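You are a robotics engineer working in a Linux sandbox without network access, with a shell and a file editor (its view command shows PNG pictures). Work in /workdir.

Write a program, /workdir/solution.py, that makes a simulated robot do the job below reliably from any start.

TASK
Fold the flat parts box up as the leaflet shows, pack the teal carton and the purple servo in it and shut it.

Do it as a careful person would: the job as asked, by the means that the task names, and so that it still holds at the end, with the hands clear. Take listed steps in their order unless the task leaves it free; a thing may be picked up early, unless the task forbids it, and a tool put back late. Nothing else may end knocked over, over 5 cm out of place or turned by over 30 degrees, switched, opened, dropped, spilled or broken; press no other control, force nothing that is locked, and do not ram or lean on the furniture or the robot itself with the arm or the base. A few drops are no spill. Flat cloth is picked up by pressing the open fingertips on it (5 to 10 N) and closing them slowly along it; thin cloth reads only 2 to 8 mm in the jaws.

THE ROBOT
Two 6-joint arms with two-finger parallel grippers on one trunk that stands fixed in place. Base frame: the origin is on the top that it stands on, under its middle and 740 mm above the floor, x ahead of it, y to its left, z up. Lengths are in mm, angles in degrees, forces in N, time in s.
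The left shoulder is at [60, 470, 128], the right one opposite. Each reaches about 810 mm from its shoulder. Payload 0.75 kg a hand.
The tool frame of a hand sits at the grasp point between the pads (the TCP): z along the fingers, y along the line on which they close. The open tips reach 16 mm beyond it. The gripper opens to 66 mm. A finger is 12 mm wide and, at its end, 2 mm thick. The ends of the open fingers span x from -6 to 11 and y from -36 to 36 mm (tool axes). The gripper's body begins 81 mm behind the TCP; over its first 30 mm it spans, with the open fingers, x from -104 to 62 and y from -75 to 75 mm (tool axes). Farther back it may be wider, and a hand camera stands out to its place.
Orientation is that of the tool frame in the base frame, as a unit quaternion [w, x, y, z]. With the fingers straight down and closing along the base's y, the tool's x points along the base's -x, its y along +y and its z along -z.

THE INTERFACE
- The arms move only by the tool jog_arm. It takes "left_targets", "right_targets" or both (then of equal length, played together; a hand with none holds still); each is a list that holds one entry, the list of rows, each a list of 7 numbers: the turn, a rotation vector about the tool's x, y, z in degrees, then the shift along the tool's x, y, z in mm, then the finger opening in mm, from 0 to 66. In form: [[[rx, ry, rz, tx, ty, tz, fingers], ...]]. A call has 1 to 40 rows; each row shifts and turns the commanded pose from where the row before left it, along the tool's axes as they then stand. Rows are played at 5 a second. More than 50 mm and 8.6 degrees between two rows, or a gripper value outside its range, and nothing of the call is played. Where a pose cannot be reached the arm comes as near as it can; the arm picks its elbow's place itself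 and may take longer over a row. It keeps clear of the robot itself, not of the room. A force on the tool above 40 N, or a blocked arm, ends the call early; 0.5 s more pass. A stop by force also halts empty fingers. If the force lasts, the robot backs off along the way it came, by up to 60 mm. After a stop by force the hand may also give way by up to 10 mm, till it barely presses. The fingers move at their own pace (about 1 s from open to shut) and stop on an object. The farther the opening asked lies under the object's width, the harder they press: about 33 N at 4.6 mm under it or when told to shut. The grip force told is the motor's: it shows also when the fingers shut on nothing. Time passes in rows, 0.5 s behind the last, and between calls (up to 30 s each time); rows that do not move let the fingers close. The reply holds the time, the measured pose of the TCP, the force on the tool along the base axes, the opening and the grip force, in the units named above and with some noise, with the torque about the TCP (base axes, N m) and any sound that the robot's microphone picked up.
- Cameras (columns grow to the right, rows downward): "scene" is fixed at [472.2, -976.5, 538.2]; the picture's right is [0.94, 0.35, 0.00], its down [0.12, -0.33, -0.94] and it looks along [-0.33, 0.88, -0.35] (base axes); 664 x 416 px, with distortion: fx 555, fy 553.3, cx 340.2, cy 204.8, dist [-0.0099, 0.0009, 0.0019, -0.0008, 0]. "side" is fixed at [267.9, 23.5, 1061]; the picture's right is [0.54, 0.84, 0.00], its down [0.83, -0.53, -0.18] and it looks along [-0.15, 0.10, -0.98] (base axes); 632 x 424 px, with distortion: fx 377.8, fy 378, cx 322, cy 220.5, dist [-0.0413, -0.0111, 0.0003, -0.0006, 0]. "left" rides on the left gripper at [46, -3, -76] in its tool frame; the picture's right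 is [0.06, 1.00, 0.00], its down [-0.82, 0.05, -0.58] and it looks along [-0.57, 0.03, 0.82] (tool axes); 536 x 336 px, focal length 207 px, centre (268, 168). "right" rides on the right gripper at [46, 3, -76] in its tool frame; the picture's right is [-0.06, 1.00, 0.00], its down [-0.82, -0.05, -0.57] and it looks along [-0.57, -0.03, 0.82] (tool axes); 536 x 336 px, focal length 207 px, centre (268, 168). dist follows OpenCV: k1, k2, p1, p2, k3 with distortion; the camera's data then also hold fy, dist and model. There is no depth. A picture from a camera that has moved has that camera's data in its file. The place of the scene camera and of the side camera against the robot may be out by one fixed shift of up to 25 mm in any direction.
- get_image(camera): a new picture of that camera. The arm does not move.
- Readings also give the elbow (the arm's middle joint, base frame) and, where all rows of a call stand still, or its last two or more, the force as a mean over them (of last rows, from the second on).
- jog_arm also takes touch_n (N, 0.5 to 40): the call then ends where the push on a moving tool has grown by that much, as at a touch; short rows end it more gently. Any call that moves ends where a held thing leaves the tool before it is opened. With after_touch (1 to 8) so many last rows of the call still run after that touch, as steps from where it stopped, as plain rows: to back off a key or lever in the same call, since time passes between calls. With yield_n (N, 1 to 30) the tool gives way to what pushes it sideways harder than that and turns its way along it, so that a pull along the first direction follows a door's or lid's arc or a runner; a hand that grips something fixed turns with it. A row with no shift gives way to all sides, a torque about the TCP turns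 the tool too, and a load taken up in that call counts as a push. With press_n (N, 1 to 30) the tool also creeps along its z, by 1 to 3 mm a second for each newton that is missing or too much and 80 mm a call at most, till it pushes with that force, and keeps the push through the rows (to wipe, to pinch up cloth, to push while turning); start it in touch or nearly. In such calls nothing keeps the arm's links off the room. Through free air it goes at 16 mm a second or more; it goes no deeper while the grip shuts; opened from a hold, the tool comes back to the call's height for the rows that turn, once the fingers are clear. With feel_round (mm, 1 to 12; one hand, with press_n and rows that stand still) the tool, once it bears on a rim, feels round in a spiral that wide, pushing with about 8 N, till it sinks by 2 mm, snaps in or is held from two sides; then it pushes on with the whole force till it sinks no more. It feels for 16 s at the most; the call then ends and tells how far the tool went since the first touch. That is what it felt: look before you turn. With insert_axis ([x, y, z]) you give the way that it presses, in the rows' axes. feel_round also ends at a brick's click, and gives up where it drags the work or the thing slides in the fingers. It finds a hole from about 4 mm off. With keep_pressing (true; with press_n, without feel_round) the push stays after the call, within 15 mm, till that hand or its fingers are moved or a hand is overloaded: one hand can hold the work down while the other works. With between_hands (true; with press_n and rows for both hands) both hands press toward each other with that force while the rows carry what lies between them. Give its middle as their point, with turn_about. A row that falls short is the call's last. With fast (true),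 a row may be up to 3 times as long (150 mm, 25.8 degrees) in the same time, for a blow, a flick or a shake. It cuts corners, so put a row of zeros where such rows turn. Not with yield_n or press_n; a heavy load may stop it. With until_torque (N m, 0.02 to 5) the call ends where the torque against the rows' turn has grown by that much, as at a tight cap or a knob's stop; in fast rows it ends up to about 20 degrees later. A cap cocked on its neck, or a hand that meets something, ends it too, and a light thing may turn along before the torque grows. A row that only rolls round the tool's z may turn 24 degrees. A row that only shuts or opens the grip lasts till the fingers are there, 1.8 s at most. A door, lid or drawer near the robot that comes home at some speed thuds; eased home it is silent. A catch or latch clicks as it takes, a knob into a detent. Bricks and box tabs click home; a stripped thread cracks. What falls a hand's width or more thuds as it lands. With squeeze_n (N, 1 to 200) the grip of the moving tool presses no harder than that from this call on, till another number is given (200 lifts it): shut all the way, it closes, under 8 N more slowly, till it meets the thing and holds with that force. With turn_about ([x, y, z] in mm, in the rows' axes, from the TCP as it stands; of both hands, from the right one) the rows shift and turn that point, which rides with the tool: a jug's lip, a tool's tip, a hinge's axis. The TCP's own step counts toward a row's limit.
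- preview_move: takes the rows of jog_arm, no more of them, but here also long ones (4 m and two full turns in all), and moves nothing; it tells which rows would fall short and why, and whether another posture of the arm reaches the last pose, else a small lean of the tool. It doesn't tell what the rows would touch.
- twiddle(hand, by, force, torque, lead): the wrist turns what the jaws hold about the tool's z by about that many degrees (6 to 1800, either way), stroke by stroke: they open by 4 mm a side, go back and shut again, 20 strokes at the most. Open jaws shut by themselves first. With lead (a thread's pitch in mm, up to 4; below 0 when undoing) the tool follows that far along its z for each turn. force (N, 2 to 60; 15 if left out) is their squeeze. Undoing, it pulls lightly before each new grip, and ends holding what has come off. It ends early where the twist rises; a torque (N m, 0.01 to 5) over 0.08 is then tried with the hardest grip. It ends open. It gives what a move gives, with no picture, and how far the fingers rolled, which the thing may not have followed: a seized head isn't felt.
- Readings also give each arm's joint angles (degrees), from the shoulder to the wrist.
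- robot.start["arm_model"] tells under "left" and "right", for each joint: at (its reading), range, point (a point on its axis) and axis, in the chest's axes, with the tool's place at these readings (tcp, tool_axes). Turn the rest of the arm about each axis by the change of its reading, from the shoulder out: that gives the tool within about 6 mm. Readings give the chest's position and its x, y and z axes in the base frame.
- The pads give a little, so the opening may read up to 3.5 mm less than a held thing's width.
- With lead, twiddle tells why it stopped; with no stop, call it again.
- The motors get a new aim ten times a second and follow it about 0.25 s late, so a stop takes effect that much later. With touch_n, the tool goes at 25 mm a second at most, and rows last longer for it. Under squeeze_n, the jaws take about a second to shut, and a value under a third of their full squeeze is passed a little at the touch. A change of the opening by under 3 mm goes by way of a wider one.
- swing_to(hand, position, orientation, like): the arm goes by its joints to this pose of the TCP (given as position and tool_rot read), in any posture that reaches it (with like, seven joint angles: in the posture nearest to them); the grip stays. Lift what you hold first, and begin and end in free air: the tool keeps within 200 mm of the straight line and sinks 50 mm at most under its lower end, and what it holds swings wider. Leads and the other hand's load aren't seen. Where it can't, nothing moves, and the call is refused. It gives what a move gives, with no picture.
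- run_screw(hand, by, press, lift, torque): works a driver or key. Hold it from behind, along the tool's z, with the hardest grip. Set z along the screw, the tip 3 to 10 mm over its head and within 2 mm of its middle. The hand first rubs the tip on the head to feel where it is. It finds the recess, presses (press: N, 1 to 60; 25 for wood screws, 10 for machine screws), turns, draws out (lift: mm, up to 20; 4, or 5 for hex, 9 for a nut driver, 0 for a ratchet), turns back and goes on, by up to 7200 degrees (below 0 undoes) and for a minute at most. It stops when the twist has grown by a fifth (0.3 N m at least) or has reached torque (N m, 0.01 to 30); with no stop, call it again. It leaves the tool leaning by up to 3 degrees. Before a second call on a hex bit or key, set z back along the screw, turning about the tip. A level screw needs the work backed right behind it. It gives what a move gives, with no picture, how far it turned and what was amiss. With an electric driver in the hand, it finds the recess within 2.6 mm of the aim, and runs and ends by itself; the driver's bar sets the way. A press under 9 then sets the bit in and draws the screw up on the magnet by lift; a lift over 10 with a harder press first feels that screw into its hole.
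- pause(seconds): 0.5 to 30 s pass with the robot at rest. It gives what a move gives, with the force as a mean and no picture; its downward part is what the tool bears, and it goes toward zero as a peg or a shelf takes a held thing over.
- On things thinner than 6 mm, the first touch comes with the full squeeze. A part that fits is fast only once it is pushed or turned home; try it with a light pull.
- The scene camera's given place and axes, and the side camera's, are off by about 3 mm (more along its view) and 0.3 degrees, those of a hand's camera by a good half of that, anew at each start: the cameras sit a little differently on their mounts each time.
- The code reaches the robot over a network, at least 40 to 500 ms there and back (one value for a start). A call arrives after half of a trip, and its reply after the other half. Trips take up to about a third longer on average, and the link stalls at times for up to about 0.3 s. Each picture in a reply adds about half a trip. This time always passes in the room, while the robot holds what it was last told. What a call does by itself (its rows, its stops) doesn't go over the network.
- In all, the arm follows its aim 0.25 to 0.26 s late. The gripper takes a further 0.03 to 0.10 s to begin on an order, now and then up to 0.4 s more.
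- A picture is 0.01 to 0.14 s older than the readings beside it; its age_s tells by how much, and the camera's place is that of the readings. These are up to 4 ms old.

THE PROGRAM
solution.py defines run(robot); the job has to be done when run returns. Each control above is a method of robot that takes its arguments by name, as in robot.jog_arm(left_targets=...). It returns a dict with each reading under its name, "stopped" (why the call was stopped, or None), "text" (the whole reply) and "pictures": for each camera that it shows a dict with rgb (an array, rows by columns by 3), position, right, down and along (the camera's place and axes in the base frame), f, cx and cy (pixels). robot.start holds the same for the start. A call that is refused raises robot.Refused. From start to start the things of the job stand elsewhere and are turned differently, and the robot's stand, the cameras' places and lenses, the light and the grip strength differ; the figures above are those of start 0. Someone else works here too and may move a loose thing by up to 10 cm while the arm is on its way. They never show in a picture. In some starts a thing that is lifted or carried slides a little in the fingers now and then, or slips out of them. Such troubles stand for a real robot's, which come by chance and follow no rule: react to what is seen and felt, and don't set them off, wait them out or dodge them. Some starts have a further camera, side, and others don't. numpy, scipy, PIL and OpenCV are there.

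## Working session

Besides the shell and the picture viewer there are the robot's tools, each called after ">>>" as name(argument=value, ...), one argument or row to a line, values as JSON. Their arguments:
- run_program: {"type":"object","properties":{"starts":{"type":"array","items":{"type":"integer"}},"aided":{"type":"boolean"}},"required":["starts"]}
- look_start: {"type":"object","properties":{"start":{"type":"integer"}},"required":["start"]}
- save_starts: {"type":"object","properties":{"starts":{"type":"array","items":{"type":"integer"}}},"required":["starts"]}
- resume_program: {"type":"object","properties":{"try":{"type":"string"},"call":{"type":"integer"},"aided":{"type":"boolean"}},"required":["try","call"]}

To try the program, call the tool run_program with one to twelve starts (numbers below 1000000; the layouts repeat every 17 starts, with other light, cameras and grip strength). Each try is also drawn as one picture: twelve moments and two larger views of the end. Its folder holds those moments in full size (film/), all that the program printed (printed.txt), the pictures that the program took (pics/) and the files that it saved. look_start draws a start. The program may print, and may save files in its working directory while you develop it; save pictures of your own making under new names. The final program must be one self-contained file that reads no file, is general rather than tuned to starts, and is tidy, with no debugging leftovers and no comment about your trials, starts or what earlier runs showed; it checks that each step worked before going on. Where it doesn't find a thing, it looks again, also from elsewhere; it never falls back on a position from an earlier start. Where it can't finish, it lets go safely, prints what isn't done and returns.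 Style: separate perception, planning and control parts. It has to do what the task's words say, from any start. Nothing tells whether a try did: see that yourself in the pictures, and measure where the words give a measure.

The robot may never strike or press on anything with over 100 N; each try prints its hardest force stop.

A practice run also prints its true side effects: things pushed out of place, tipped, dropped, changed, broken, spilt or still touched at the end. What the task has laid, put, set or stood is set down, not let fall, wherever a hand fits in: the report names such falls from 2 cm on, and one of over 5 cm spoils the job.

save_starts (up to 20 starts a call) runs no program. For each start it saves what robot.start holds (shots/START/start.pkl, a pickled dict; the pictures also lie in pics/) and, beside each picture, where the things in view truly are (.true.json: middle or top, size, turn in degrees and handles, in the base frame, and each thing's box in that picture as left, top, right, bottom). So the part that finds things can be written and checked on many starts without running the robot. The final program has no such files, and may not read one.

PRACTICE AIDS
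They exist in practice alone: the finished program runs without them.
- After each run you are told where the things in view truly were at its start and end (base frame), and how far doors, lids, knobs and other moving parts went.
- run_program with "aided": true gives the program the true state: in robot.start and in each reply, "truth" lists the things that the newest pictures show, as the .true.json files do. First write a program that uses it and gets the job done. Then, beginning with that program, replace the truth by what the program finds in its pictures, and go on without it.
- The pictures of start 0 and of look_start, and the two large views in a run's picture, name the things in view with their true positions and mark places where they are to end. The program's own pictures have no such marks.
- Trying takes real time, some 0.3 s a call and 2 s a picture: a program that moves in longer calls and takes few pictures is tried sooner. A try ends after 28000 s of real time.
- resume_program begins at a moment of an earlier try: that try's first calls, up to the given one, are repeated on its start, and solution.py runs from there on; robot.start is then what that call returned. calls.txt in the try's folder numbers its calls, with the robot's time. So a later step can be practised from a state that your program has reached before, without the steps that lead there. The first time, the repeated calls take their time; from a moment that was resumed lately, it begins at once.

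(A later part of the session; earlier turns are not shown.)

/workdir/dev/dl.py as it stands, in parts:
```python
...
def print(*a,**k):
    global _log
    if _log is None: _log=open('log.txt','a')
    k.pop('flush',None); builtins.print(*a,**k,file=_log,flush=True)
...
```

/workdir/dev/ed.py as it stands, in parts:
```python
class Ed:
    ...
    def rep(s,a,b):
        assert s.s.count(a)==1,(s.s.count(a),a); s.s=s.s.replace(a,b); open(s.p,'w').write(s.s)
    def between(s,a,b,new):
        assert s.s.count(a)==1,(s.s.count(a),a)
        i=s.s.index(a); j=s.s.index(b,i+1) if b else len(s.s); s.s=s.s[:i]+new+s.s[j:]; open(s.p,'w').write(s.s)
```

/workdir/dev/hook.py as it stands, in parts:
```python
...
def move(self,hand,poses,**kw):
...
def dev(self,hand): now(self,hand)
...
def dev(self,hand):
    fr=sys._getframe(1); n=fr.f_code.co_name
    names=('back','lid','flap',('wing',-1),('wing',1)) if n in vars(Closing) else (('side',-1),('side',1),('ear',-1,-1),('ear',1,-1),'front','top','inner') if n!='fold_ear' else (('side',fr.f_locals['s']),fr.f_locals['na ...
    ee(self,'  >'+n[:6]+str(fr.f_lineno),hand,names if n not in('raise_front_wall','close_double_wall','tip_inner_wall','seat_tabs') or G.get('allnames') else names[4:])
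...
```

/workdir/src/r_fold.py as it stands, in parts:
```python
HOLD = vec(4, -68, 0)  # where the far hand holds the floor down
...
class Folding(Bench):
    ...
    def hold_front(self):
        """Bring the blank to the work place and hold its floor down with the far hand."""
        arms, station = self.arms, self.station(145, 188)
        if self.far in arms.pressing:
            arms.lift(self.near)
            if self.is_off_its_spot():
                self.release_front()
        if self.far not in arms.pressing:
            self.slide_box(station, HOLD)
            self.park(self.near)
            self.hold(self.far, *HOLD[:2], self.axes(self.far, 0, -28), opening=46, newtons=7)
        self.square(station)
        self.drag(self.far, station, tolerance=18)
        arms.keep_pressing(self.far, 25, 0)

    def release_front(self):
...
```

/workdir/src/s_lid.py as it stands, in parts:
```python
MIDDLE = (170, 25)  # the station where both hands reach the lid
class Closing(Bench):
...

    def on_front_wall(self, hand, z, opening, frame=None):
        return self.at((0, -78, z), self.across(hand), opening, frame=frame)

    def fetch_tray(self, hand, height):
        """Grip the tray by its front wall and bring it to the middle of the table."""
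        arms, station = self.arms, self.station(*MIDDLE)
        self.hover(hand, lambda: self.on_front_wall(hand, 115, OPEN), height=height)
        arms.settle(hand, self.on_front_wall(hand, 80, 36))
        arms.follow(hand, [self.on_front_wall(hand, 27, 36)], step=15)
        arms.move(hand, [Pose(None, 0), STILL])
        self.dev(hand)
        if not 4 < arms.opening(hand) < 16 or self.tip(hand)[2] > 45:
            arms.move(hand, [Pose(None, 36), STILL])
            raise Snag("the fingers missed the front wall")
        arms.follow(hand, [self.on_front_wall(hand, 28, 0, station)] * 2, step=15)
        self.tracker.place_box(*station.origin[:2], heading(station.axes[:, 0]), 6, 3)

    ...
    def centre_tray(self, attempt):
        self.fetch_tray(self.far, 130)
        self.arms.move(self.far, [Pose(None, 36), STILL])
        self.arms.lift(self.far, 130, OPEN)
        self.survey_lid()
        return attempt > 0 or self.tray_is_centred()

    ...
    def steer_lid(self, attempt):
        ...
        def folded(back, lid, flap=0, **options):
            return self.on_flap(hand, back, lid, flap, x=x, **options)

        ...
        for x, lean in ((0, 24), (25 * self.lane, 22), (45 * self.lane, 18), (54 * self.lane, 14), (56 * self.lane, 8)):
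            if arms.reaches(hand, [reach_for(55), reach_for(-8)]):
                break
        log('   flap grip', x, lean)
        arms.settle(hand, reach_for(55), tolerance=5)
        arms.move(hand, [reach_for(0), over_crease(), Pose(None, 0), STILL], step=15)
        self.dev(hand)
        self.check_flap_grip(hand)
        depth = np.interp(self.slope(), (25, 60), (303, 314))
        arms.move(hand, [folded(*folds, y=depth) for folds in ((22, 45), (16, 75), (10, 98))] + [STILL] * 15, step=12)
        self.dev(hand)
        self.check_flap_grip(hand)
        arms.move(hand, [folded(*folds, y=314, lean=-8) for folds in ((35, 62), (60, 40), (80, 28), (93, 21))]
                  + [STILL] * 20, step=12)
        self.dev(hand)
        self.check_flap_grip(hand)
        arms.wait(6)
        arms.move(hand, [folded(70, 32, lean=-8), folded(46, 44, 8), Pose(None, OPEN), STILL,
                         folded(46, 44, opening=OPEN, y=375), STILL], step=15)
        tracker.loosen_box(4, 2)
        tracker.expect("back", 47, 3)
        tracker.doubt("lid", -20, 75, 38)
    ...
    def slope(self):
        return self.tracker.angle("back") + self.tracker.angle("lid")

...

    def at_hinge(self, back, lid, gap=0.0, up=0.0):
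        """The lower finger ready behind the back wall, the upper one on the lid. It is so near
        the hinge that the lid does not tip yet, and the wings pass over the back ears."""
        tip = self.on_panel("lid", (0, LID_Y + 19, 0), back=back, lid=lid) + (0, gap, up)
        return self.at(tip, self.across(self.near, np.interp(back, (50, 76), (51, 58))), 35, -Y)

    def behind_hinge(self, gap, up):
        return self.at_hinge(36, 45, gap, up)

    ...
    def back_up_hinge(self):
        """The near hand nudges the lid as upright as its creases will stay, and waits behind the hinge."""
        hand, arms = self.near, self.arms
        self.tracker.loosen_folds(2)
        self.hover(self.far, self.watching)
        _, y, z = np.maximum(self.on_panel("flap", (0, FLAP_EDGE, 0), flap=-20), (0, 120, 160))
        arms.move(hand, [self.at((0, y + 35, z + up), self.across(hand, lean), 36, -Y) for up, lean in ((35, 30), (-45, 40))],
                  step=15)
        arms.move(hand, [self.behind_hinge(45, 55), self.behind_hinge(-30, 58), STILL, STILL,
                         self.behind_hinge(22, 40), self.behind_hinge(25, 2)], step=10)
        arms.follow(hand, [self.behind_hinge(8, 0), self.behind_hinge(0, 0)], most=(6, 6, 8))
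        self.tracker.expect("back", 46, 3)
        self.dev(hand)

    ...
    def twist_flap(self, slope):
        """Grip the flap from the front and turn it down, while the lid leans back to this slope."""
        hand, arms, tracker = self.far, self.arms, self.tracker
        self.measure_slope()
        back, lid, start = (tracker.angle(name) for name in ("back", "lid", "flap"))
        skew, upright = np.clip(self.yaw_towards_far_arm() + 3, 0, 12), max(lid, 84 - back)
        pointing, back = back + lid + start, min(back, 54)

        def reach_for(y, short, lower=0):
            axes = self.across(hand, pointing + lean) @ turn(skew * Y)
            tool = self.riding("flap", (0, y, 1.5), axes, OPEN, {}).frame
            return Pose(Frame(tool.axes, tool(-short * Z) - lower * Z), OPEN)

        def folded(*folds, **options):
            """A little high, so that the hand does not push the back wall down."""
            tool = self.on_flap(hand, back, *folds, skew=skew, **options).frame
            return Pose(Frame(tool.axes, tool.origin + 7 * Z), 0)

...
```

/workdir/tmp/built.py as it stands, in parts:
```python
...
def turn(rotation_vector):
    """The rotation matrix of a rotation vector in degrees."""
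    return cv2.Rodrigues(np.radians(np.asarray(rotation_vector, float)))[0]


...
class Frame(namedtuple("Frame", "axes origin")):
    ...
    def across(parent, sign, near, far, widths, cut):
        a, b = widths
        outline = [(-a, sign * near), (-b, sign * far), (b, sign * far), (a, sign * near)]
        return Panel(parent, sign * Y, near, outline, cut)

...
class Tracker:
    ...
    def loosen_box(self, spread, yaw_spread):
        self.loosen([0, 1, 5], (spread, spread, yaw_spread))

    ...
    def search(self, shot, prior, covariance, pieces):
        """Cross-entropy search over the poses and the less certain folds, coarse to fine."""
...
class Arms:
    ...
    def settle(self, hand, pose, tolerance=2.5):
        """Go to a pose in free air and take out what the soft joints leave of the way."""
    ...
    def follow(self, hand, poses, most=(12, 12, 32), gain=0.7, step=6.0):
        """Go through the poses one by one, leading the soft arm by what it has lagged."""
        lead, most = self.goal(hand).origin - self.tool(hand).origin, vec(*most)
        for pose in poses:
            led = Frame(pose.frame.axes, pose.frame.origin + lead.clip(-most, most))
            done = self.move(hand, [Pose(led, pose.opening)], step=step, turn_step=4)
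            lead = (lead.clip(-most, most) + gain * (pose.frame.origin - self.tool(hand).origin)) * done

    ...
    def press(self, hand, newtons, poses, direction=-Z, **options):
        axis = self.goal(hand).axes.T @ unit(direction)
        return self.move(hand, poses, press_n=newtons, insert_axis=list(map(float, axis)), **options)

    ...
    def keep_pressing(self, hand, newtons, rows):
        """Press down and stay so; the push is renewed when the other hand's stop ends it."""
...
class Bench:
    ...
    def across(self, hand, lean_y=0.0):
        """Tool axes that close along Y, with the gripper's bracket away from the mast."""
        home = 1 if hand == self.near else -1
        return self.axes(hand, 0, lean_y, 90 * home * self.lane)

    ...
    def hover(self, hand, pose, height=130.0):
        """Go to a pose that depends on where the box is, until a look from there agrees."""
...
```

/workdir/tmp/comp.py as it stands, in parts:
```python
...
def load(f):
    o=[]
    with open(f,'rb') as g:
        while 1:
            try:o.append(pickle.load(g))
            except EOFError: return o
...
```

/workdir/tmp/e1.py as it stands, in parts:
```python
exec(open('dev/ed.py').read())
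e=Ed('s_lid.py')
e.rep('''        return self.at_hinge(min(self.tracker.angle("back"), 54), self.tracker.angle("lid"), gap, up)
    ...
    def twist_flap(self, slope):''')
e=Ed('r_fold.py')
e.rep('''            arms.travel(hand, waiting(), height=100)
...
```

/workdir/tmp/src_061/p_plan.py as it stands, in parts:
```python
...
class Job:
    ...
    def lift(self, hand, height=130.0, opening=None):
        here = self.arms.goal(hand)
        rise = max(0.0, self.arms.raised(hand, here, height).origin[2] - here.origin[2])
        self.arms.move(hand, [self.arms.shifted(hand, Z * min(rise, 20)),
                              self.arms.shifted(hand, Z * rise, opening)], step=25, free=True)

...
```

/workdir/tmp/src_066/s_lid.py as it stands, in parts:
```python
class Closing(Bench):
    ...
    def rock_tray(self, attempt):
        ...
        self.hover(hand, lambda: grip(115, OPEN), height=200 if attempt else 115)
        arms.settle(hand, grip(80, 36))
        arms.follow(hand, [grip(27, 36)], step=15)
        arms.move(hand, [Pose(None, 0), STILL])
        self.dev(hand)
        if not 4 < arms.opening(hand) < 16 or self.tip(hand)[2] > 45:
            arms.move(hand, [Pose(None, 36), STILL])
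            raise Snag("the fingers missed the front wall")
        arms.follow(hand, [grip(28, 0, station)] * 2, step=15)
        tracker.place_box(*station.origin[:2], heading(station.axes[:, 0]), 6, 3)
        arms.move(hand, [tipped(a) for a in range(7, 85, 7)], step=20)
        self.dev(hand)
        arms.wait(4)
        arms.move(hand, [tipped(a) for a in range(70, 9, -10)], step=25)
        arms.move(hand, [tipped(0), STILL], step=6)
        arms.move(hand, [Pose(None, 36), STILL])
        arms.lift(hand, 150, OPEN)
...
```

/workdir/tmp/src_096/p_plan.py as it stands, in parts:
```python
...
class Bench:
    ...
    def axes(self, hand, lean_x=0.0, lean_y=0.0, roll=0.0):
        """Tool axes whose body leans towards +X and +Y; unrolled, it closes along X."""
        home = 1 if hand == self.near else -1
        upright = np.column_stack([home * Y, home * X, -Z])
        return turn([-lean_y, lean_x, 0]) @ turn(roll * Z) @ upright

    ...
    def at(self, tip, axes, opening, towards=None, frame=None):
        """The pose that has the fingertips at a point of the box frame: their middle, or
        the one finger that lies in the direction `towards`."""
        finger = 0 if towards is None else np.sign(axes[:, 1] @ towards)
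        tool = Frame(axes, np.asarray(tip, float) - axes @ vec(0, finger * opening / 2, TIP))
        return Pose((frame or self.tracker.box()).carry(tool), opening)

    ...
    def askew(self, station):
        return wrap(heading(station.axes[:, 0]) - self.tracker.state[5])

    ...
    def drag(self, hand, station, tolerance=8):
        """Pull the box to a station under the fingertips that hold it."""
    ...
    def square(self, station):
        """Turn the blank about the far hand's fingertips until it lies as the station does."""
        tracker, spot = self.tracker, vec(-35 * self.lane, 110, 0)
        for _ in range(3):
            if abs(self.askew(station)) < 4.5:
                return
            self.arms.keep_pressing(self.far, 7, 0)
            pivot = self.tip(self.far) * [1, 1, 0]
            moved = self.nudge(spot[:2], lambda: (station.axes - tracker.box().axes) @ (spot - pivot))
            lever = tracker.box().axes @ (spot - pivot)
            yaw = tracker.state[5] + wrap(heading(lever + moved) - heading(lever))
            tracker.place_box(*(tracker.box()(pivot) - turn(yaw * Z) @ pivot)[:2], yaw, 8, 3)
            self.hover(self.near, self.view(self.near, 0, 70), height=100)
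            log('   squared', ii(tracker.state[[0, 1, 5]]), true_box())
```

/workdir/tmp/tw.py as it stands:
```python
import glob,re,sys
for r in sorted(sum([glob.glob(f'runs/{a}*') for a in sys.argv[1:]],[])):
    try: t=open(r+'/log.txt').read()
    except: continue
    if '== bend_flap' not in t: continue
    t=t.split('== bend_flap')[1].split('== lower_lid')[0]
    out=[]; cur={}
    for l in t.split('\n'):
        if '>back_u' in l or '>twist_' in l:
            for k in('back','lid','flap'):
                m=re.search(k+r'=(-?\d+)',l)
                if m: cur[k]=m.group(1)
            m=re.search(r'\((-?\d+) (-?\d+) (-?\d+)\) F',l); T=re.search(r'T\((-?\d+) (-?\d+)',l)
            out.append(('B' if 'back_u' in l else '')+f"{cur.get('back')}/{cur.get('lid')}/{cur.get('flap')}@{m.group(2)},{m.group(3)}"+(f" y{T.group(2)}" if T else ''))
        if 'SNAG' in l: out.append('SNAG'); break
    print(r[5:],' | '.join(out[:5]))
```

```bash
cd /workdir; dev/O 100; python3 tmp/tw.py 100; grep -c "away from" runs/100*/log.txt; W=170 N=75 dev/C 100_start181 tip_tray
```

```text
100_start172 t0 t7 t46 t256 t296 t373 t422 t440 t504 t557 t608 t825 t892 t953 t979 t1012 t1035
100_start173 t0 t7 t42 t332 t376 t449 t499 t518 t574 t626 t677 t802 t875 t937 t963 t996 t1019
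100_start175 t0 t7 t18 t190 t226 t289 t330 t345 t394 t440 t485 t673 t723 t776 t800 t828 t846
100_start176 t0 t7 t38 t344 t382 t447 t488 t504 t549 t597 t643 t862 t918 t971 t995 t1023 t1041
100_start181 t0 t7 t50 t365 t409 t528 t578 t598 t655 t707
  SNAG the fingers missed the front wall
  SNAG the fingers missed the front wall
  SNAG the fingers missed the front wall
UNFINISHED the tray cannot be put straight: the fingers missed the front wall
100_start182 t0 t7 t12 t249 t288 t361 t407 t424 t477 t526 t575 t695 t763 t914 t939 t970 t991
100_start185 t0 t8 t46 t270 t316 t401 t452 t471 t538 t592 t645 t769 t843 t907 t939 t1012 t1036
100_start188 t0 t7 t12 t420 t475 t551 t596 t613 t664 t712 t764 t875 t932 t989 t1015 t1047 t1067
100_start172 B46/55/None@146,39 y-20 | 46/55/-8@88,216 y-20 | 50/60/12@83,199 y-43 | 22/57/112@161,179 y-22
100_start173 B49/45/-5@145,40 y-15 | 49/45/-5@110,219 y-15 | 50/51/20@100,199 y-31 | 13/64/108@161,181 y-3
100_start175 B46/52/None@145,39 y23 | 46/52/-6@102,221 y23 | 42/59/24@94,204 y23 | 35/36/124@162,186 y8
100_start176 B44/56/-4@145,41 y29 | 45/56/-4@86,216 y29 | 44/56/23@85,207 y29 | 34/16/134@162,181 y-3
100_start182 B48/52/None@145,40 y-15 | 48/52/-1@88,217 y-15 | 54/55/13@84,202 y-43 | 41/33/117@162,182 y-27 | B50/54/117@145,41 y-30
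100_start185 B46/59/1@145,39 y-32 | 46/59/1@70,213 y-32 | 49/59/15@70,213 y-42 | 35/3/144@160,181 y0
100_start188 B49/45/None@145,39 y-25 | 49/45/3@111,220 y-25 | 48/47/30@108,207 y-29 | 42/30/124@162,186 y-18
runs/100_start172/log.txt:0
runs/100_start173/log.txt:0
runs/100_start175/log.txt:0
runs/100_start176/log.txt:0
runs/100_start181/log.txt:0
runs/100_start182/log.txt:1
runs/100_start185/log.txt:0
runs/100_start188/log.txt:0
# 100_start181
== tip_tray call 393 t655
 L55r 49/90 (161 -120 180) T(159 -127 180) front=90/89 top=81/80 inner=98/100
 >fetch_1856 t675 back=0 (-0 -78 29) F(-1 -3 6) g8/33 lean(0 1) T(159 -126 2 180 0)
 >rock_t1886 t684 back=79 lid=0 (0 90 161) F(1 -1 7) g10/33 lean(-0 84) T(166 -104 83 179 79)
 L56r 40/78 (168 -29 179) T(166 -33 179) back=13/8[5] lid~3
== raise_back_wall call 415 t707
 L57l 34/67 (170 -29 180) T(166 -33 179) lid=-3/3
 holds left 24 (1 -5 29)
 flap grip -45.0 18
 >steer_1947 t731 lid=-19 flap=72 w-=0 (-45 298 33) F(-0 3 1) g2/33 lean(0 18) T(167 -31 2 179 0)
 !431 stopped in row 20 (right hand): the force on the tool passed
 holds left 24 (-1 3 28)
#434 steer_lid1950 N (-51 181 191) lag(-0 0 -1) F(-1 -0 4) g2 q(56 -19 113 6 74 58) 
 >steer_1951 t740 back=72 lid=-21 flap=27 (-51 181 191) F(-1 -0 4) g2/33 lean(1 13) T(171 -14 1 -179 0)
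 >steer_1955 t749 back=86 lid=23 flap=-6 (-49 16 217) F(6 23 -10) g2/33 lean(-0 -9) T(172 -15 2 -179 0)
 L59r 22/61 (171 -19 182) T(171 -17 -180) back=33/48 lid=-4/66[-2] flap=14/0
 L60l 63/124 (166 -0 179) T(170 -11 -179) back~48 lid=-4/66 flap=14/0
 choose [('(87 190)', '(31 -1)'), ('(86 190)', '(32 -3)'), ('(86 187)', '(29 0)')]
 C61l (166 -0 179) T(170 -11 -179) back=-99/31 lid=-4/-1 w-=0/-2 w+=-99/60
 L62l 61/123 (168 -1 180) T(170 -11 -179) back~31 flap=14/6 w-=0/0[1] w+=1/-3[0]
 lid agreement 0.46
 >survey2081 t784 lid=-4 flap=14 w-=0 w+=1 (2 -41 207) F(2 -9 -3) g66/0 lean(-0 -42) T(170 -11 2 -179 0)
 L63l 36/72 (170 1 180) T(170 -11 -179) flap=14/6 w+~-3
 !454 stopped in row 4 (left hand): the force on the tool passed i
#454 fetch_tray1854 F (-2 -69 57) lag(0 0 0) F(0 -1 -1) g37 q(75 14 101 -3 61 76) stopped in row 4 (left hand): the force on the tool passed its limit a
 >fetch_1856 t798 flap=14 (-2 -69 57) F(-1 5 1) g0/26 lean(1 -3) T(171 -13 2 180 0)
 SNAG the fingers missed the front wall
 L64l 23/53 (172 -3 180) T(171 -13 180) flap=14/6
 !464 stopped in row 4 (left hand): the force on the tool passed i
#464 fetch_tray1854 F (-2 -68 58) lag(0 0 0) F(-1 0 -1) g40 q(75 16 99 -4 62 76) stopped in row 4 (left hand): the force on the tool passed its limit a
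 >fetch_1856 t811 flap=14 (-2 -70 58) F(1 -4 -1) g0/26 lean(1 -3) T(172 -21 2 179 0)
 SNAG the fingers missed the front wall
 L65l 31/67 (175 -13 178) T(172 -21 179) flap=14/6
 !473 stopped in row 4 (left hand): the force on the tool passed i
#473 fetch_tray1854 F (-3 -67 58) lag(0 0 0) F(1 -1 -1) g40 q(74 18 95 -4 64 74) stopped in row 4 (left hand): the force on the tool passed its limit a
 >fetch_1856 t822 flap=14 (-3 -67 58) F(-2 5 1) g0/25 lean(1 -3) T(175 -27 2 179 0)
 SNAG the fingers missed the front wall
UNFINISHED the tray cannot be put straight: the fingers missed the front wall
 peek scene ('(175 -30 2 179)', 0) top=82 inner=97 front=90 flap=14
```

```bash
cd /workdir && cat > tmp/st.py <<'E'
import glob,re,sys
for r in sorted(sum([glob.glob(f'runs/{a}*') for a in sys.argv[1:]],[])):
    try: t=open(r+'/log.txt').read()
    except: continue
    if '== raise_back' not in t: continue
    m=re.findall(r'back=(-?\d+)/(-?\d+)',t.split('== tip_tray')[1].split('== raise_back')[0])
    t=t.split('== raise_back')[1].split('== fold_wings')[0]
    out=[]
    for l in t.split('\n'):
        if 'flap grip' in l: out.append(l.split('grip')[1].strip())
        if '>steer' in l:
            g=[(re.search(k+r'=(-?\d+)',l) or [0,'?'])[1] for k in('back','lid','flap')]
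            p=re.search(r'\((-?\d+) (-?\d+) (-?\d+)\) F\((-?\d+) (-?\d+) (-?\d+)',l)
            out.append('/'.join(g)+f"@{p[2]},{p[3]} F{p[5]},{p[6]}")
        if l.strip().startswith('!'): out.append('!')
    e=re.findall(r'lid=(-?\d+)/(-?\d+)\[',t)
    print(r[5:].replace('_start',' '),m[-1:] and '/'.join(m[-1]),' | '.join(out[:5]),e[:1] and '/'.join(e[0]))
E
python3 tmp/st.py 091 094 095 097 100
```

```text
091 127 30/28 0 24 | 28/1/36@279,109 F-2,1 | 13/98/-2@90,170 F10,-1 | 90/25/-16@18,213 F19,-13 41/40
091 129 26/22 0 24 | 24/1/39@284,96 F-4,0 | 25/85/-3@89,170 F9,-2 | 90/22/-18@17,212 F19,-14 38/37
091 131 32/31 0 24 | 31/1/30@271,117 F1,-0 | 18/93/-4@87,174 F9,-1 | 90/22/-17@16,219 F20,-14 38/37
091 132 30/28 0 24 | 30/1/30@279,110 F-2,1 | 36/77/-7@91,170 F9,-1 | 89/22/-20@19,213 F22,-15 38/73
091 133 31/30 0 24 | 30/1/31@275,113 F-0,-0 | 27/84/-4@89,172 F8,-1 | 90/21/-18@16,216 F20,-14 38/38
091 134 21/19 0 24 | 15/0/49@290,68 F-2,-1 | 5/100/7@90,164 F10,-1 | 86/27/-10@14,211 F17,-11 42/50
091 135 31/30 0 24 | 30/1/31@276,110 F-1,-0 | 28/86/-9@89,173 F11,-3 | 89/22/-20@20,218 F24,-16 39/38
091 136 33/31 0 24 | 32/1/29@269,121 F-1,1 | 24/87/-3@87,175 F11,-1 | 90/21/-16@15,218 F21,-14 37/36
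094 137 14/22 -25.0 22 | ?/0/54@292,44 F-5,1 | 18/87/3@90,168 F9,-2 | 89/20/-13@17,213 F16,-13 35/37
094 138 30/28 0 24 | 29/1/28@275,112 F-0,1 | 20/90/-4@90,176 F10,-1 | 90/21/-17@19,221 F18,-15 37/44
094 139 33/37 0 24 | 32/1/28@266,127 F-3,1 | 15/93/-2@88,175 F10,-1 | 90/22/-16@16,217 F13,-12 38/38
094 140 30/28 0 24 | 28/1/30@276,112 F1,1 | 12/97/-1@90,169 F11,-2 | 89/25/-14@16,214 F23,-15 42/42
094 141 31/30 0 24 | 29/1/32@275,114 F-2,0 | 13/97/-2@89,172 F9,-1 | 89/25/-15@17,215 F21,-15 42/42
094 142 32/30 0 24 | 30/1/32@273,120 F-2,-0 | 10/97/1@90,170 F10,-2 | 90/24/-14@16,215 F19,-14 40/40
094 143 31/28 0 24 | 29/1/33@276,110 F-0,1 | 26/86/-6@87,167 F11,-1 | 85/28/-19@18,208 F22,-14 41/40
094 144 31/28 0 24 | 28/1/34@278,114 F-3,0 | 8/101/0@91,170 F10,-2 | 90/25/-15@18,214 F19,-12 42/42
095 145 30/26 0 24 | 28/1/33@276,112 F-2,0 | 12/98/-1@88,170 F10,-2 | 89/26/-15@16,214 F22,-13 43/43
095 146 26/31 0 24 | 25/1/36@280,100 F-4,-0 | 23/87/-3@89,168 F10,-1 | 89/23/-17@17,211 F19,-14 38/38
095 148 32/30 0 24 | 31/1/30@270,117 F-1,0 | 18/91/-3@88,176 F10,-1 | 90/20/-16@17,222 F21,-15 37/38
095 149 31/28 0 24 | 31/1/27@274,114 F-3,1 | 36/75/-8@89,173 F6,0 | 86/24/-20@19,216 F21,-14 38/36
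095 150 30/28 0 24 | 29/1/34@277,108 F-0,1 | 23/88/-3@88,168 F10,-1 | 86/28/-17@17,209 F22,-13 41/38
095 151 13/8 -25.0 22 | 8/-0/57@294,39 F-3,-0 | 9/94/9@89,169 F10,-2 | 88/22/-8@14,215 F19,-14 37/34
095 152 30/26 0 24 | 28/1/31@280,108 F-1,1 | 20/92/-7@91,169 F10,-2 | 82/33/-18@19,214 F25,-14 44/40
097 166 31/37 0 24 | 30/1/31@274,118 F-3,-0 | 25/87/-8@89,170 F12,-2 | 86/27/-20@19,214 F22,-12 41/40
097 167 32/30 0 24 | 30/1/31@274,119 F-1,0 | 19/92/-4@88,171 F10,-3 | 89/25/-17@18,214 F23,-15 40/37
097 168 30/28 0 24 | 27/1/33@272,113 F-4,2 | 10/95/5@85,173 F12,-1 | 89/21/-11@13,220 F17,-12 37/36
097 169 29/26 0 24 | 28/1/30@280,105 F-0,-0 | 25/88/-7@90,171 F10,-3 | ! | 77/36/-19@22,215 F-0,4 43/37
097 171 14/12 -25.0 22 | ?/0/52@292,47 F-3,0 | 30/78/2@87,170 F9,-1 | 88/18/-14@13,216 F19,-14 34/34
100 172 30/28 0 24 | 28/1/30@276,112 F-0,0 | 12/98/-2@90,170 F10,-2 | 88/27/-15@18,214 F18,-10 43/43
100 173 33/37 0 24 | 32/1/27@266,125 F-1,1 | 21/88/-4@88,175 F9,-2 | 90/20/-17@16,220 F20,-15 36/37
100 175 30/28 0 24 | 29/1/31@278,109 F-2,0 | 18/93/-2@89,170 F10,-1 | 87/27/-15@17,214 F23,-14 42/40
100 176 32/30 0 24 | 30/1/31@272,122 F-4,0 | 11/98/1@90,171 F10,-2 | 90/24/-14@18,214 F19,-13 39/40
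100 181 13/8 -45.0 18 | ?/-19/72@298,33 F3,1 | ! | 72/-21/27@181,191 F-0,4 | 86/23/-6@16,217 F23,-10 -4/66
100 182 31/28 0 24 | 30/1/33@274,117 F-0,1 | 10/99/-1@89,171 F9,-2 | 89/25/-15@17,215 F22,-14 42/40
100 185 31/28 0 24 | 28/1/33@271,119 F-2,1 | 4/100/7@87,171 F12,-3 | 83/31/-12@13,218 F17,-11 45/42
100 188 14/20 -25.0 22 | 10/0/53@292,46 F-4,-0 | 18/88/2@88,167 F10,-2 | 89/20/-13@15,212 F17,-13 36/36
```

```bash
cd /workdir && for s in 176 185 172 182; do sed -n '/== bend_flap/,/== lower_lid/p' runs/100_start$s/log.txt | grep -v choose | sed 's/  */ /g; s/ [esw][-+][-+]*=[-0-9]*\(\/[-0-9]*\)\?\(\[[-0-9]*\]\)\?//g; s/ \(front\|top\|inner\)=[0-9/]*//g' | cut -c1-130; done
```

```text
== bend_flap call 596 t918
 L93r 108/222 (171 22 -0) T(171 30 -1) flap=-4/1
 >back_u2137 t934 back=44 lid=56 flap=-4 (0 145 41) F(-5 8 2) g36/0 lean(0 51) T(171 29 2 -1 0)
 C94r (173 26 -1) T(171 29 -1) back=44/45 lid=56/56
 L95r 67/131 (173 26 -1) T(171 29 -1) e--~87 back=44/45 lid=56/56
 >twist_2184 t945 back=45 lid=56 flap=-4 (0 86 216) F(1 3 6) g66/0 lean(5 -35) T(171 29 2 -1 0)
 >twist_2187 t947 back=44 lid=56 flap=23 (-1 85 207) F(3 7 4) g2/32 lean(5 -34) T(171 29 2 -1 0)
 >twist_2191 t954 back=34 lid=16 flap=134 (3 162 181) F(-3 -16 5) g2/33 lean(4 -78) T(178 -3 10 -4 6)
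 L96r 100/205 (173 8 -1) T(172 9 -1) back=40/39 lid=40/52 flap=68/62[3]
== lower_lid call 627 t971
== bend_flap call 447 t843
 >back_u2137 t862 back=46 lid=59 flap=1 (1 145 39) F(5 7 2) g35/0 lean(-0 51) T(175 -32 2 -177 0)
 C63l (176 -26 182) T(175 -32 -177) back=46/49 lid=59/56
 L64l 70/136 (176 -26 182) T(175 -32 -177) back=46/49 lid=59/56
 >twist_2184 t876 back=46 lid=59 flap=1 (0 70 213) F(3 -14 -4) g66/0 lean(-6 -33) T(175 -32 2 -177 0)
 >twist_2187 t879 back=49 lid=59 flap=15 (-0 70 213) F(-1 3 2) g2/33 lean(-5 -33) T(175 -42 2 -176 0)
 >twist_2191 t889 back=35 lid=3 flap=144 (-4 160 181) F(3 -20 4) g2/33 lean(-5 -79) T(153 0 19 -178 11)
 L65l 101/209 (159 -20 184) T(154 -25 -177) back=44/41 lid=31/52 flap=69/78[2]
== lower_lid call 478 t907
== bend_flap call 489 t892
 L76l 113/233 (167 -17 180) T(158 -20 -180) flap=-8/2
 >back_u2137 t910 back=46 lid=55 (0 146 39) F(3 7 1) g35/0 lean(0 51) T(158 -20 2 -180 0)
 C77l (167 -18 180) T(158 -20 -180) back=46/47 lid=55/54
 L78l 71/138 (167 -18 180) T(158 -20 -180) e+-~85 back=46/47 lid=55/54 flap=-8/-2
 >twist_2184 t923 back=46 lid=55 flap=-8 (0 88 216) F(0 -2 4) g66/0 lean(-3 -35) T(158 -20 2 -180 0)
 >twist_2187 t927 back=50 lid=60 flap=12 (1 83 199) F(-3 12 0) g2/25 lean(-3 -33) T(158 -43 2 -179 0)
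 >twist_2191 t935 back=22 lid=57 flap=112 (-1 161 179) F(1 -9 7) g2/25 lean(-2 -78) T(153 -22 2 -179 0)
 L79l 117/224 (157 -16 181) T(153 -20 -178) back=39/42 lid=52/51 flap=58/62[6]
== lower_lid call 520 t953
== bend_flap call 453 t763
 L65l 123/238 (168 -16 180) T(166 -15 180) lid=46/41 flap=-1/3
 >back_u2137 t780 back=48 lid=52 (1 145 40) F(2 6 2) g35/0 lean(-0 51) T(166 -15 2 180 0)
 C66l (172 -18 180) T(166 -15 180) back=48/46 lid=52/55
 L67l 68/132 (172 -19 180) T(166 -15 180) e+-~87 back=48/46 lid=52/54
 >twist_2184 t793 back=48 lid=52 flap=-1 (-0 88 217) F(0 1 5) g66/0 lean(-3 -35) T(166 -15 2 180 0)
 >twist_2187 t796 back=54 lid=55 flap=13 (1 84 202) F(-1 6 -0) g2/32 lean(-3 -33) T(164 -43 2 -178 0)
 >twist_2191 t804 back=41 lid=33 flap=117 (-2 162 182) F(1 -13 6) g2/33 lean(-2 -78) T(144 -27 2 178 0)
 L68l 115/221 (149 -24 182) T(146 -26 -179) back=42/42 lid=49/52 flap=57/57[6]
 L69l 67/146 (151 -23 182) T(146 -26 -179)
 C70l (151 -24 182) T(146 -26 -179) back=42/42 lid=49/44
 L71l 63/126 (148 -23 181) T(146 -26 -179) lid=49/44
 lid agreement 0.56
 >survey2081 t835 lid=49 flap=57 (-4 -35 208) F(3 -10 -3) g66/0 lean(-0 -38) T(146 -26 2 -179 0)
 L72l 25/52 (147 -26 181) T(146 -26 -179) lid=49/44
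 >fetch_1856 t846 back=42 lid=49 flap=57 (1 -81 28) F(-0 0 6) g8/33 lean(-0 3) T(146 -29 2 -180 0)
 L73l 77/162 (171 -25 179) T(164 -30 177) lid=49/44
 C74l (171 -25 179) T(164 -30 177) back=-99/42 lid=49/44
 L75l 68/135 (168 -25 178) T(164 -30 177) lid=49/44
 lid agreement 0.56
 >survey2081 t859 lid=49 flap=57 (-2 -34 212) F(2 -10 -2) g66/0 lean(-1 -38) T(164 -30 2 177 0)
 L76l 122/245 (168 -25 177) T(164 -30 177) lid=49/44 flap=57/62[8]
 L77l 133/266 (168 -26 177) T(164 -30 177) flap=57/62
 >back_u2137 t875 back=50 lid=54 (1 145 41) F(3 6 1) g35/0 lean(-0 52) T(164 -30 2 177 0)
 C78l (168 -24 177) T(164 -30 177) back=50/49 lid=54/54
 L79l 60/134 (168 -24 177) T(164 -30 177) e+-~87 back=50/49 lid=54/54 flap=57/62
 >twist_2184 t888 back=50 lid=54 flap=57 (1 61 194) F(1 -9 0) g66/0 lean(-1 -71) T(164 -30 2 177 0)
 >twist_2187 t890 back=51 lid=51 flap=60 (-0 67 203) F(2 -8 -0) g2/33 lean(-1 -71) T(164 -30 2 178 0)
 >twist_2191 t897 back=38 lid=10 flap=137 (-5 168 181) F(3 -16 4) g2/33 lean(1 -80) T(154 -8 13 177 7)
 L80l 117/234 (165 -27 179) T(162 -28 179) back=46/42 lid=36/48 flap=66/62[3]
== lower_lid call 544 t914
```

```bash
cd /workdir && python3 - <<'E'
import pickle,glob,re,numpy as np
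s=pickle.load(open('shots/0/start.pkl','rb')); print(s['arm_model']['right']['range'])
for r in sorted(glob.glob('runs/100_*')+glob.glob('runs/097_*')):
    t=open(r+'/log.txt').read()
    if '>back_u' not in t: continue
    k=int(re.search(r'[CL](\d+)[lr]',t.split('>back_u')[1]).group(1))
    d=pickle.load(open(f'{r}/shot{k:03d}.pkl','rb')); n='right' if d['cam']=='left' else 'left'
    print(r[5:],n,np.round(d['r'][n+'_joint angles']),np.round(d['r'][n+'_position']),np.round(d['prior'][0][[0,1]]), np.round(d['prior'][0][6:12] if n=='left' else d['prior'][0][12:18]))
E
ls runs/100_start185/pics | tail -30 | head -14
```

```text
[[-175.0, 175.0], [-104.0, 70.0], [0.0, 0.0], [2.0, 178.0], [-175.0, 175.0], [-105.0, 126.0], [-175.0, 175.0]]
097_start166 right [ 56.  -5.   0. 155. 115.  32. -49.] [ 157. -160.   51.] [167. -10.] [ 6. -4.  3. -1. -4. -1.]
097_start167 left [ 52.  -8.   0. 156. 114.  32. -49.] [168. 171.  56.] [172.  23.] [-1.  3.  1.  1. -3. -0.]
097_start168 right [ 52.  -9.   0. 155. 110.  30. -51.] [ 175. -172.   62.] [175. -24.] [-1. -1. -4. -0.  3. -1.]
097_start169 right [ 60. -11.   0. 157. 116.  23. -41.] [ 148. -174.   52.] [158. -21.] [ 2. -0. -1.  3. -5.  4.]
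097_start171 right [ 45.  -5.   0. 160. 116.  40. -60.] [ 175. -193.   45.] [171. -30.] [ 4.  6.  5. -3. -2.  5.]
100_start172 right [ 51.  -8.   0. 156. 106.  31. -46.] [ 168. -181.   50.] [167. -17.] [-2.  6. -1.  2. -1. -1.]
100_start173 right [ 56.  -8.   0. 159. 124.  30. -57.] [ 156. -177.   48.] [163. -11.] [ 5. 11.  1. -1. -1.  2.]
100_start175 left [ 52.  -6.   0. 154. 104.  30. -42.] [168. 172.  45.] [167.  17.] [-0.  2.  4. -3. -3.  0.]
100_start176 left [ 48.  -5.   0. 155. 107.  35. -50.] [175. 178.  47.] [171.  22.] [-2.  0.  4. -0. -1.  1.]
100_start182 right [ 49.  -6.   0. 154. 100.  32. -45.] [ 176. -179.   47.] [168. -16.] [-8.  5.  3.  3.  1. -4.]
100_start185 right [ 47.  -7.   0. 155. 104.  35. -51.] [ 180. -181.   56.] [175. -25.] [ 0. -1. -6. -0.  2. -1.]
100_start188 right [ 54.  -7.   0. 159. 125.  32. -58.] [ 160. -179.   48.] [165. -21.] [ 5.  2.  1. -2. -2.  4.]
573_left.json
573_left.png
576_left.json
576_left.png
577_left.json
577_left.png
579_left.json
579_left.png
584_left.json
584_left.png
588_left.json
588_left.png
591_left.json
591_left.png
```

```bash
cd /workdir && grep -h "back_up_hinge" runs/09[1-9]*/log.txt runs/100*/log.txt | cut -c1-200 | head -5; sed -n '/== bend_flap/,$p' runs/097_start168/log.txt | grep -v choose | sed 's/  */ /g; s/ [esw][-+][-+]*=[-0-9]*\(\/[-0-9]*\)\?\(\[[-0-9]*\]\)\?//g; s/ \(front\|top\|inner\)=[0-9/]*//g' | cut -c1-130 | head -32; cat tmp/wv.py | head -20
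```

```text
== bend_flap call 477 t892
 L69l 101/196 (175 -24 179) T(175 -31 -179) back~49 lid=41/25
 >back_u2129 t907 back=49 lid=44 flap=2 (0 138 48) F(4 8 0) g35/0 lean(0 51) T(175 -30 2 -179 0)
 L70l 38/91 (175 -25 180) T(175 -30 -179) e+-~97 lid=44/25 w+~94
 >twist_2168 t920 back=45 lid=33 flap=1 (1 161 208) F(3 -12 -1) g66/0 lean(-3 -39) T(176 -18 2 -179 0)
 >twist_2171 t924 back=38 lid=42 flap=48 (3 127 202) F(-6 23 4) g2/32 lean(-3 -37) T(173 -11 2 -179 0)
 >twist_2175 t934 back=38 lid=5 flap=142 (-6 158 192) F(1 -12 8) g2/32 lean(-2 -78) T(174 2 18 178 11)
 L71l 94/182 (168 10 180) T(166 8 -180) lid=9/23 flap=78/84[5]
 L72l 73/144 (165 9 180) T(166 8 -180) back~45 lid=6/45 flap=78/84
 C73l (165 9 180) T(166 8 -180) back=-99/43 lid=6/43
 L74l 45/102 (163 8 179) T(166 8 -180) lid=6/45 flap=78/84
 lid agreement 0.41
 >survey2076 t969 lid=6 flap=78 (-2 -38 216) F(2 -7 -2) g65/0 lean(-1 -38) T(166 8 2 -180 0)
 L75l 23/46 (160 6 179) T(166 8 -180) lid=6/45 flap=78/84
 >fetch_1851 t982 lid=6 flap=78 (1 -78 27) F(-0 1 6) g9/32 lean(-0 3) T(166 1 2 180 0)
 L76l 72/141 (176 -24 178) T(172 -28 178) lid=6/45 flap=78/84
 C77l (176 -23 178) T(172 -28 178) back=-99/41 lid=6/43
 L78l 43/102 (173 -25 177) T(172 -28 178) back~41 lid=6/43 flap=78/84
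 lid agreement 0.3
 C79l (173 -23 177) T(172 -28 178) back=-99/49 lid=6/-5
 >survey2076 t997 lid=6 flap=78 (-3 -36 215) F(4 -9 -3) g65/0 lean(-1 -38) T(172 -28 2 178 0)
 L80l 65/143 (171 -26 177) T(172 -28 178) back~49 lid=6/-4 flap=78/84
 holds left 22 (4 -10 27)
 L81r 26/66 (177 -25 177) T(172 -27 178) tilt2 back=40/49 lid=5/-4 flap=78/84 w-~97 w+~95
 flap grip 0 24
 >steer_1942 t1024 lid=5 flap=84 (2 240 171) F(-0 0 2) g0/22 lean(0 24) T(172 -27 4 178 2)
 SNAG the flap is not in the fingers
 L82l 69/137 (178 -14 176) T(170 -19 177) back~49 lid=5/-4 flap=85/84
 C83l (178 -15 176) T(170 -19 177) back=-99/46 lid=5/-5
 L84l 60/113 (176 -14 176) T(170 -19 177) lid=5/-5
 lid agreement 0.57
 >survey2076 t1039 lid=5 flap=85 (1 -35 208) F(3 -9 -4) g65/0 lean(-1 -38) T(170 -19 2 177 0)
exec(open('/workdir/dev/lib.py').read())
log=print
def ii(v): return '('+' '.join('%.0f'%a for a in v)+')'
def load(run,k):
    d=pickle.load(open(glob.glob(f'/workdir/runs/{run}*')[0]+f'/shot{k:03d}.pkl','rb'))
    T=Tracker(); T.state,T.covariance=[a.copy() for a in d['prior']]; T.votes=d['votes']; T.covered=d['cov']
    s=Shot(d['cam'],d['pic'],d['r'],list(d['me'])); s.truth=d['truth']
    return T,s
if __name__=='__main__':
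  for run,k in (('079',22),('079',24),('079',23),('079',12),('073_start75',68),('073_start75',70),('073_start82',57),('073_start82',59),('079',5),('079',9)):
    T,s=load(run,k); b,ang=truth_of(s.truth)
    for w in(-1,1): T.doubt(('wing',w),30,115,90)
    keep={w:T.votes['wing',w][1] for w in(-1,1)}; A=T.votes['wing',1][0]
    T.correct(s,True)
    print(run,k,ii(T.quality),[(ang.get(('wing',w)),round(T.angle(('wing',w))),round(T.margins['wing',w],1)) for w in(-1,1)])
    for w in(-1,1): print('    ',ii(keep[w][20:54:2]))
  print('    ',ii(A[20:54:2]))
```

```bash
cd /workdir && cat > tmp/e2.py <<'E'
exec(open('dev/ed.py').read())
e=Ed('s_lid.py')
e.between('''    def on_front_wall(''','''        self.dev(hand)''','''    def on_front_wall(self, hand, z, opening, frame=None, aside=0):
        return self.at((-self.lane * aside, -78, z), self.across(hand), opening, frame=frame)

    def fetch_tray(self, hand, height, aside=0):
        """Grip the tray by its front wall, so far aside towards the mast, and bring it to the
        middle of the table."""
        arms, station = self.arms, self.station(*MIDDLE)

        def grip(z, opening, frame=None):
            return self.on_front_wall(hand, z, opening, frame, aside)

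        self.hover(hand, lambda: grip(115, OPEN), height=height)
        arms.settle(hand, grip(80, 36))
        arms.follow(hand, [grip(27, 36)], step=15)
        arms.move(hand, [Pose(None, 0), STILL])
''')
e.rep('''        arms.follow(hand, [self.on_front_wall(hand, 28, 0, station)] * 2, step=15)''','''        arms.follow(hand, [grip(28, 0, station)] * 2, step=15)''')
e.rep('''        self.fetch_tray(self.far, 130)
''','''        """The far hand grips near the robot, where the table in front of the tray is free."""
        self.fetch_tray(self.far, 130, np.clip(self.tracker.box().origin[0] - 138, 0, 32))
''')
e.rep('''        depth = np.interp(self.slope(), (25, 60), (303, 314))
''','''        depth = np.interp(self.slope(), (25, 60), (303, 314))
        if self.slope() < 27:  # drawn taut, a lid that lay flat will not buckle the wrong way
            arms.press(hand, 5, [folded(27, 0, y=depth, lean=lean)] + [STILL] * 4,
                       tracker.box().axes @ vec(0, cos(27), sin(27)), step=12)
            self.dev(hand)
''')
e.rep('''    def at_hinge(self, back, lid, gap=0.0, up=0.0):''','''    def at_hinge(self, back, lid, gap=0.0, up=0.0, opening=35):''')
e.rep('''(51, 58))), 35, -Y)''','''(51, 58))), opening, -Y)''')
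e.rep('''    def behind_hinge(self, gap, up):
        return self.at_hinge(36, 45, gap, up)''','''    def behind_hinge(self, gap, up, opening=35):
        return self.at_hinge(36, 45, gap, up, opening)''')
e.rep('''[self.behind_hinge(8, 0), self.behind_hinge(0, 0)]''','''[self.behind_hinge(8, 2), self.behind_hinge(0, 3, opening=54)]''')
e.rep('''min(back, 54)

        def reach_for(y''','''min(back, 44)

        def reach_for(y''')
E
python3 tmp/e2.py; python3 -c "exec(open('dev/hook.py').read())"; rm -f log.txt; cat solution.py | tail -2
W=140 N=60 dev/C 100_start188 fold_sides | grep -v " L[0-9]"
```

```text
    j=begin(robot)
    stages(j,*span()); peek(j,'scene')
# 100_start188
== fold_sides call 5 t12
 slid (-28 4) rest (0 -2) lead (-6 -2 -3) (2 -3 6)
 holds left 7 (1 -2 11)
 holds left 7 (2 -4 13)
 slid (80 -36) rest (3 -0) lead (-5 -5 -2) (6 6 3)
 squared (134 -186 156) T(137 -193 158)
 holds left 7 (3 -7 12)
 slid (68 -25) rest (-1 0) lead (4 -2 -4) (-8 -1 10)
 squared (140 -183 160) T(142 -194 160)
 holds left 7 (1 1 13)
 slid (57 -19) rest (-1 -1) lead (4 -3 -4) (-10 -1 10)
 squared (146 -184 163) T(146 -194 163)
 holds left 25 (4 1 25)
 holds left 7 (-0 2 11)
 slid (48 -14) rest (-3 1) lead (2 -2 -4) (-5 -1 5)
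 squared (156 -185 168) T(151 -195 166)
 holds left 7 (4 -7 12)
 !87 stopped in row 6 (right hand): the force on the tool passed 
 holds left 7 (1 0 12)
#90 press_towards940 N (-19 109 5) lag(1 0 -0) F(-1 -5 -0) g66 q(70 -18 153 -5 43 -2) 
 slid (36 -8) rest (-3 2) lead (-2 0 -4) (3 -9 30)
 squared (167 -185 173) T(160 -196 169)
 holds left 7 (1 0 11)
 !104 stopped in row 5 (right hand): the force on the tool passed 
 holds left 7 (2 -1 10)
#107 press_towards940 N (-13 111 4) lag(0 0 0) F(-3 -2 1) g66 q(66 -18 152 -4 43 -8) 
 slid (23 -4) rest (-3 -2) lead (-2 -1 -4) (2 -4 26)
 squared (172 -185 174) T(163 -196 171)
 slid (-27 -3) rest (5 1) lead (8 7 -3) (1 -13 8)
 holds left 7 (-2 11 11)
 holds left 25 (1 -1 24)
 slid (-19 -7) rest (-1 -3) lead (-7 -5 -2) (7 7 10)
 holds left 7 (0 -1 13)
 holds left 7 (1 -4 13)
 slid (19 -5) rest (4 -1) lead (2 -5 -3) (-3 -0 28)
 squared (146 -188 176) T(150 -196 175)
 holds left 25 (1 1 25)
 picked 24
 swung (45 153) (4 -7 23)
 >fold_s1549 t270 front=0 top=0 inner=-0 (-40 -33 28) F(-5 6 23) g25/0 lean(-25 17) T(137 -207 2 171 0)
 holds left 7 (-2 3 11)
 slid (32 -8) rest (-1 -2) lead (4 -4 -4) (-7 -1 5)
 squared (144 -194 173) T(142 -201 173)
 holds left 7 (-0 -0 11)
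 !221 stopped in row 5 (right hand): the force on the tool passed 
 holds left 7 (-0 3 12)
#224 press_towards940 N (-10 110 4) lag(1 -0 0) F(-3 -1 2) g66 q(70 -20 154 -4 43 -7) 
 slid (23 -5) rest (-6 3) lead (1 1 -4) (1 -5 6)
 squared (150 -194 175) T(148 -202 174)
 holds left 7 (1 0 12)
 !239 stopped in row 4 (right hand): the force on the tool passed 
```

```bash
cd /workdir && for r in runs/09[457]_* runs/100_*; do echo -n "${r#runs/} "; grep squared $r/log.txt | sed 's/.*T([-0-9]* [-0-9]* \([-0-9]*\))/\1/' | tr '\n' ' '; echo " stops:" $(sed -n '/== fold_sides/,/== fold_back/p' $r/log.txt | grep -c " !") picks: $(grep picked $r/log.txt | awk '{printf "%s ", $2}'); done
```

```text
094_start137 163 166 169 173 174 179  stops: 0 picks: 27 12 16 28
094_start138 176  stops: 0 picks: 28 22 28
094_start139 163 166 167 169 173 170 173  stops: 0 picks: 25 27
094_start140  stops: 0 picks: 29 24
094_start141 12 9 7  stops: 0 picks: 30 28
094_start142 -19 -17 -15 -13 -13 -12 -10 -9 -9 -9 -8  stops: 2 picks: 21 28 28
094_start143 168 170 174 177 178  stops: 1 picks: 25 13 19 30
094_start144 170 172 172 169 169 170  stops: 2 picks: 28 26 25
095_start145 159 162 164 165 167 169 169 169 169  stops: 2 picks: 25 29
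095_start146  stops: 0 picks: 23 29 11 17 29
095_start147 159 168 172 172 176  stops: 2 picks: 30 25
095_start148 174 172 173 175  stops: 1 picks: 28 22 30
095_start149 176 175 177  stops: 1 picks: 26 24
095_start150 -3 -8 -6 -5  stops: 1 picks: 21 28 28
095_start151  stops: 1 picks: 20 30 25
095_start152  stops: 0 picks: 28 10 11 25
097_start165 174 169 171 171  stops: 0 picks: 27 0 0 0 0 0 0 0 0 0
097_start166 174 176 171 175 176  stops: 1 picks: 7 16 30 12 13 21 29
097_start167 -3 -8 -6 -5  stops: 0 picks: 23 28 27
097_start168  stops: 0 picks: 26 14 22 28
097_start169  stops: 0 picks: 27 30
097_start171 162 170 173 178  stops: 1 picks: 28 18 29
100_start172 177  stops: 1 picks: 28 24 28
100_start173 166 170 172 172 175  stops: 0 picks: 28 22 28
100_start175 9 5  stops: 0 picks: 29 28
100_start176 -19 -15 -13 -9 -9 -9 -8 -8  stops: 0 picks: 26 29
100_start181 163 171 174 172 174 176  stops: 3 picks: 28 30
100_start182 174 171 173  stops: 0 picks: 29 24
100_start185  stops: 1 picks: 22 27 23 28
100_start188 158 160 163 166 169 171 175 173 174 175  stops: 4 picks: 24 28
```

```bash
cd /workdir && cat > tmp/e3.py <<'E'
exec(open('dev/ed.py').read())
e=Ed('r_fold.py')
e.rep('''        self.square(station)
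        self.drag(self.far, station, tolerance=18)
        arms.keep_pressing(self.far, 25, 0)
''','''        if abs(self.askew(station)) >= 4.5:
            self.set_fingertips(4)
            self.square(station)
            self.set_fingertips(46)
        self.drag(self.far, station, tolerance=18)
        arms.keep_pressing(self.far, 25, 0)

    def set_fingertips(self, opening):
        """Set the far hand down anew. Close together, its fingertips let the blank turn."""
        hand, arms = self.far, self.arms
        arms.lift(hand, 32)
        arms.settle(hand, self.at(HOLD + 16 * Z, self.axes(hand, 0, -28), opening), tolerance=5)
        arms.move(hand, [STILL] * 2)
        arms.keep_pressing(hand, 7, 7)
        self.tracker.loosen_box(4, 1)
''')
e=Ed('p_plan.py')
e.rep('''            self.arms.keep_pressing(self.far, 7, 0)
            pivot''','''            pivot''')
E
python3 tmp/e3.py; python3 -c "exec(open('dev/hook.py').read())"; rm -f log.txt; grep -n "square(" src/*.py
```

```text
src/c_tracker.py:115:        self.covariance = np.diag(np.square(spread))
src/c_tracker.py:152:        self.covariance[index, index] = np.square(spread)
src/c_tracker.py:177:        self.covariance[index, index] += np.square(spread)
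src/c_tracker.py:416:        covariance[index, index] += np.square([spread, spread, spread / 4])
src/p_plan.py:210:    def square(self, station):
src/r_fold.py:24:            self.square(station)
```

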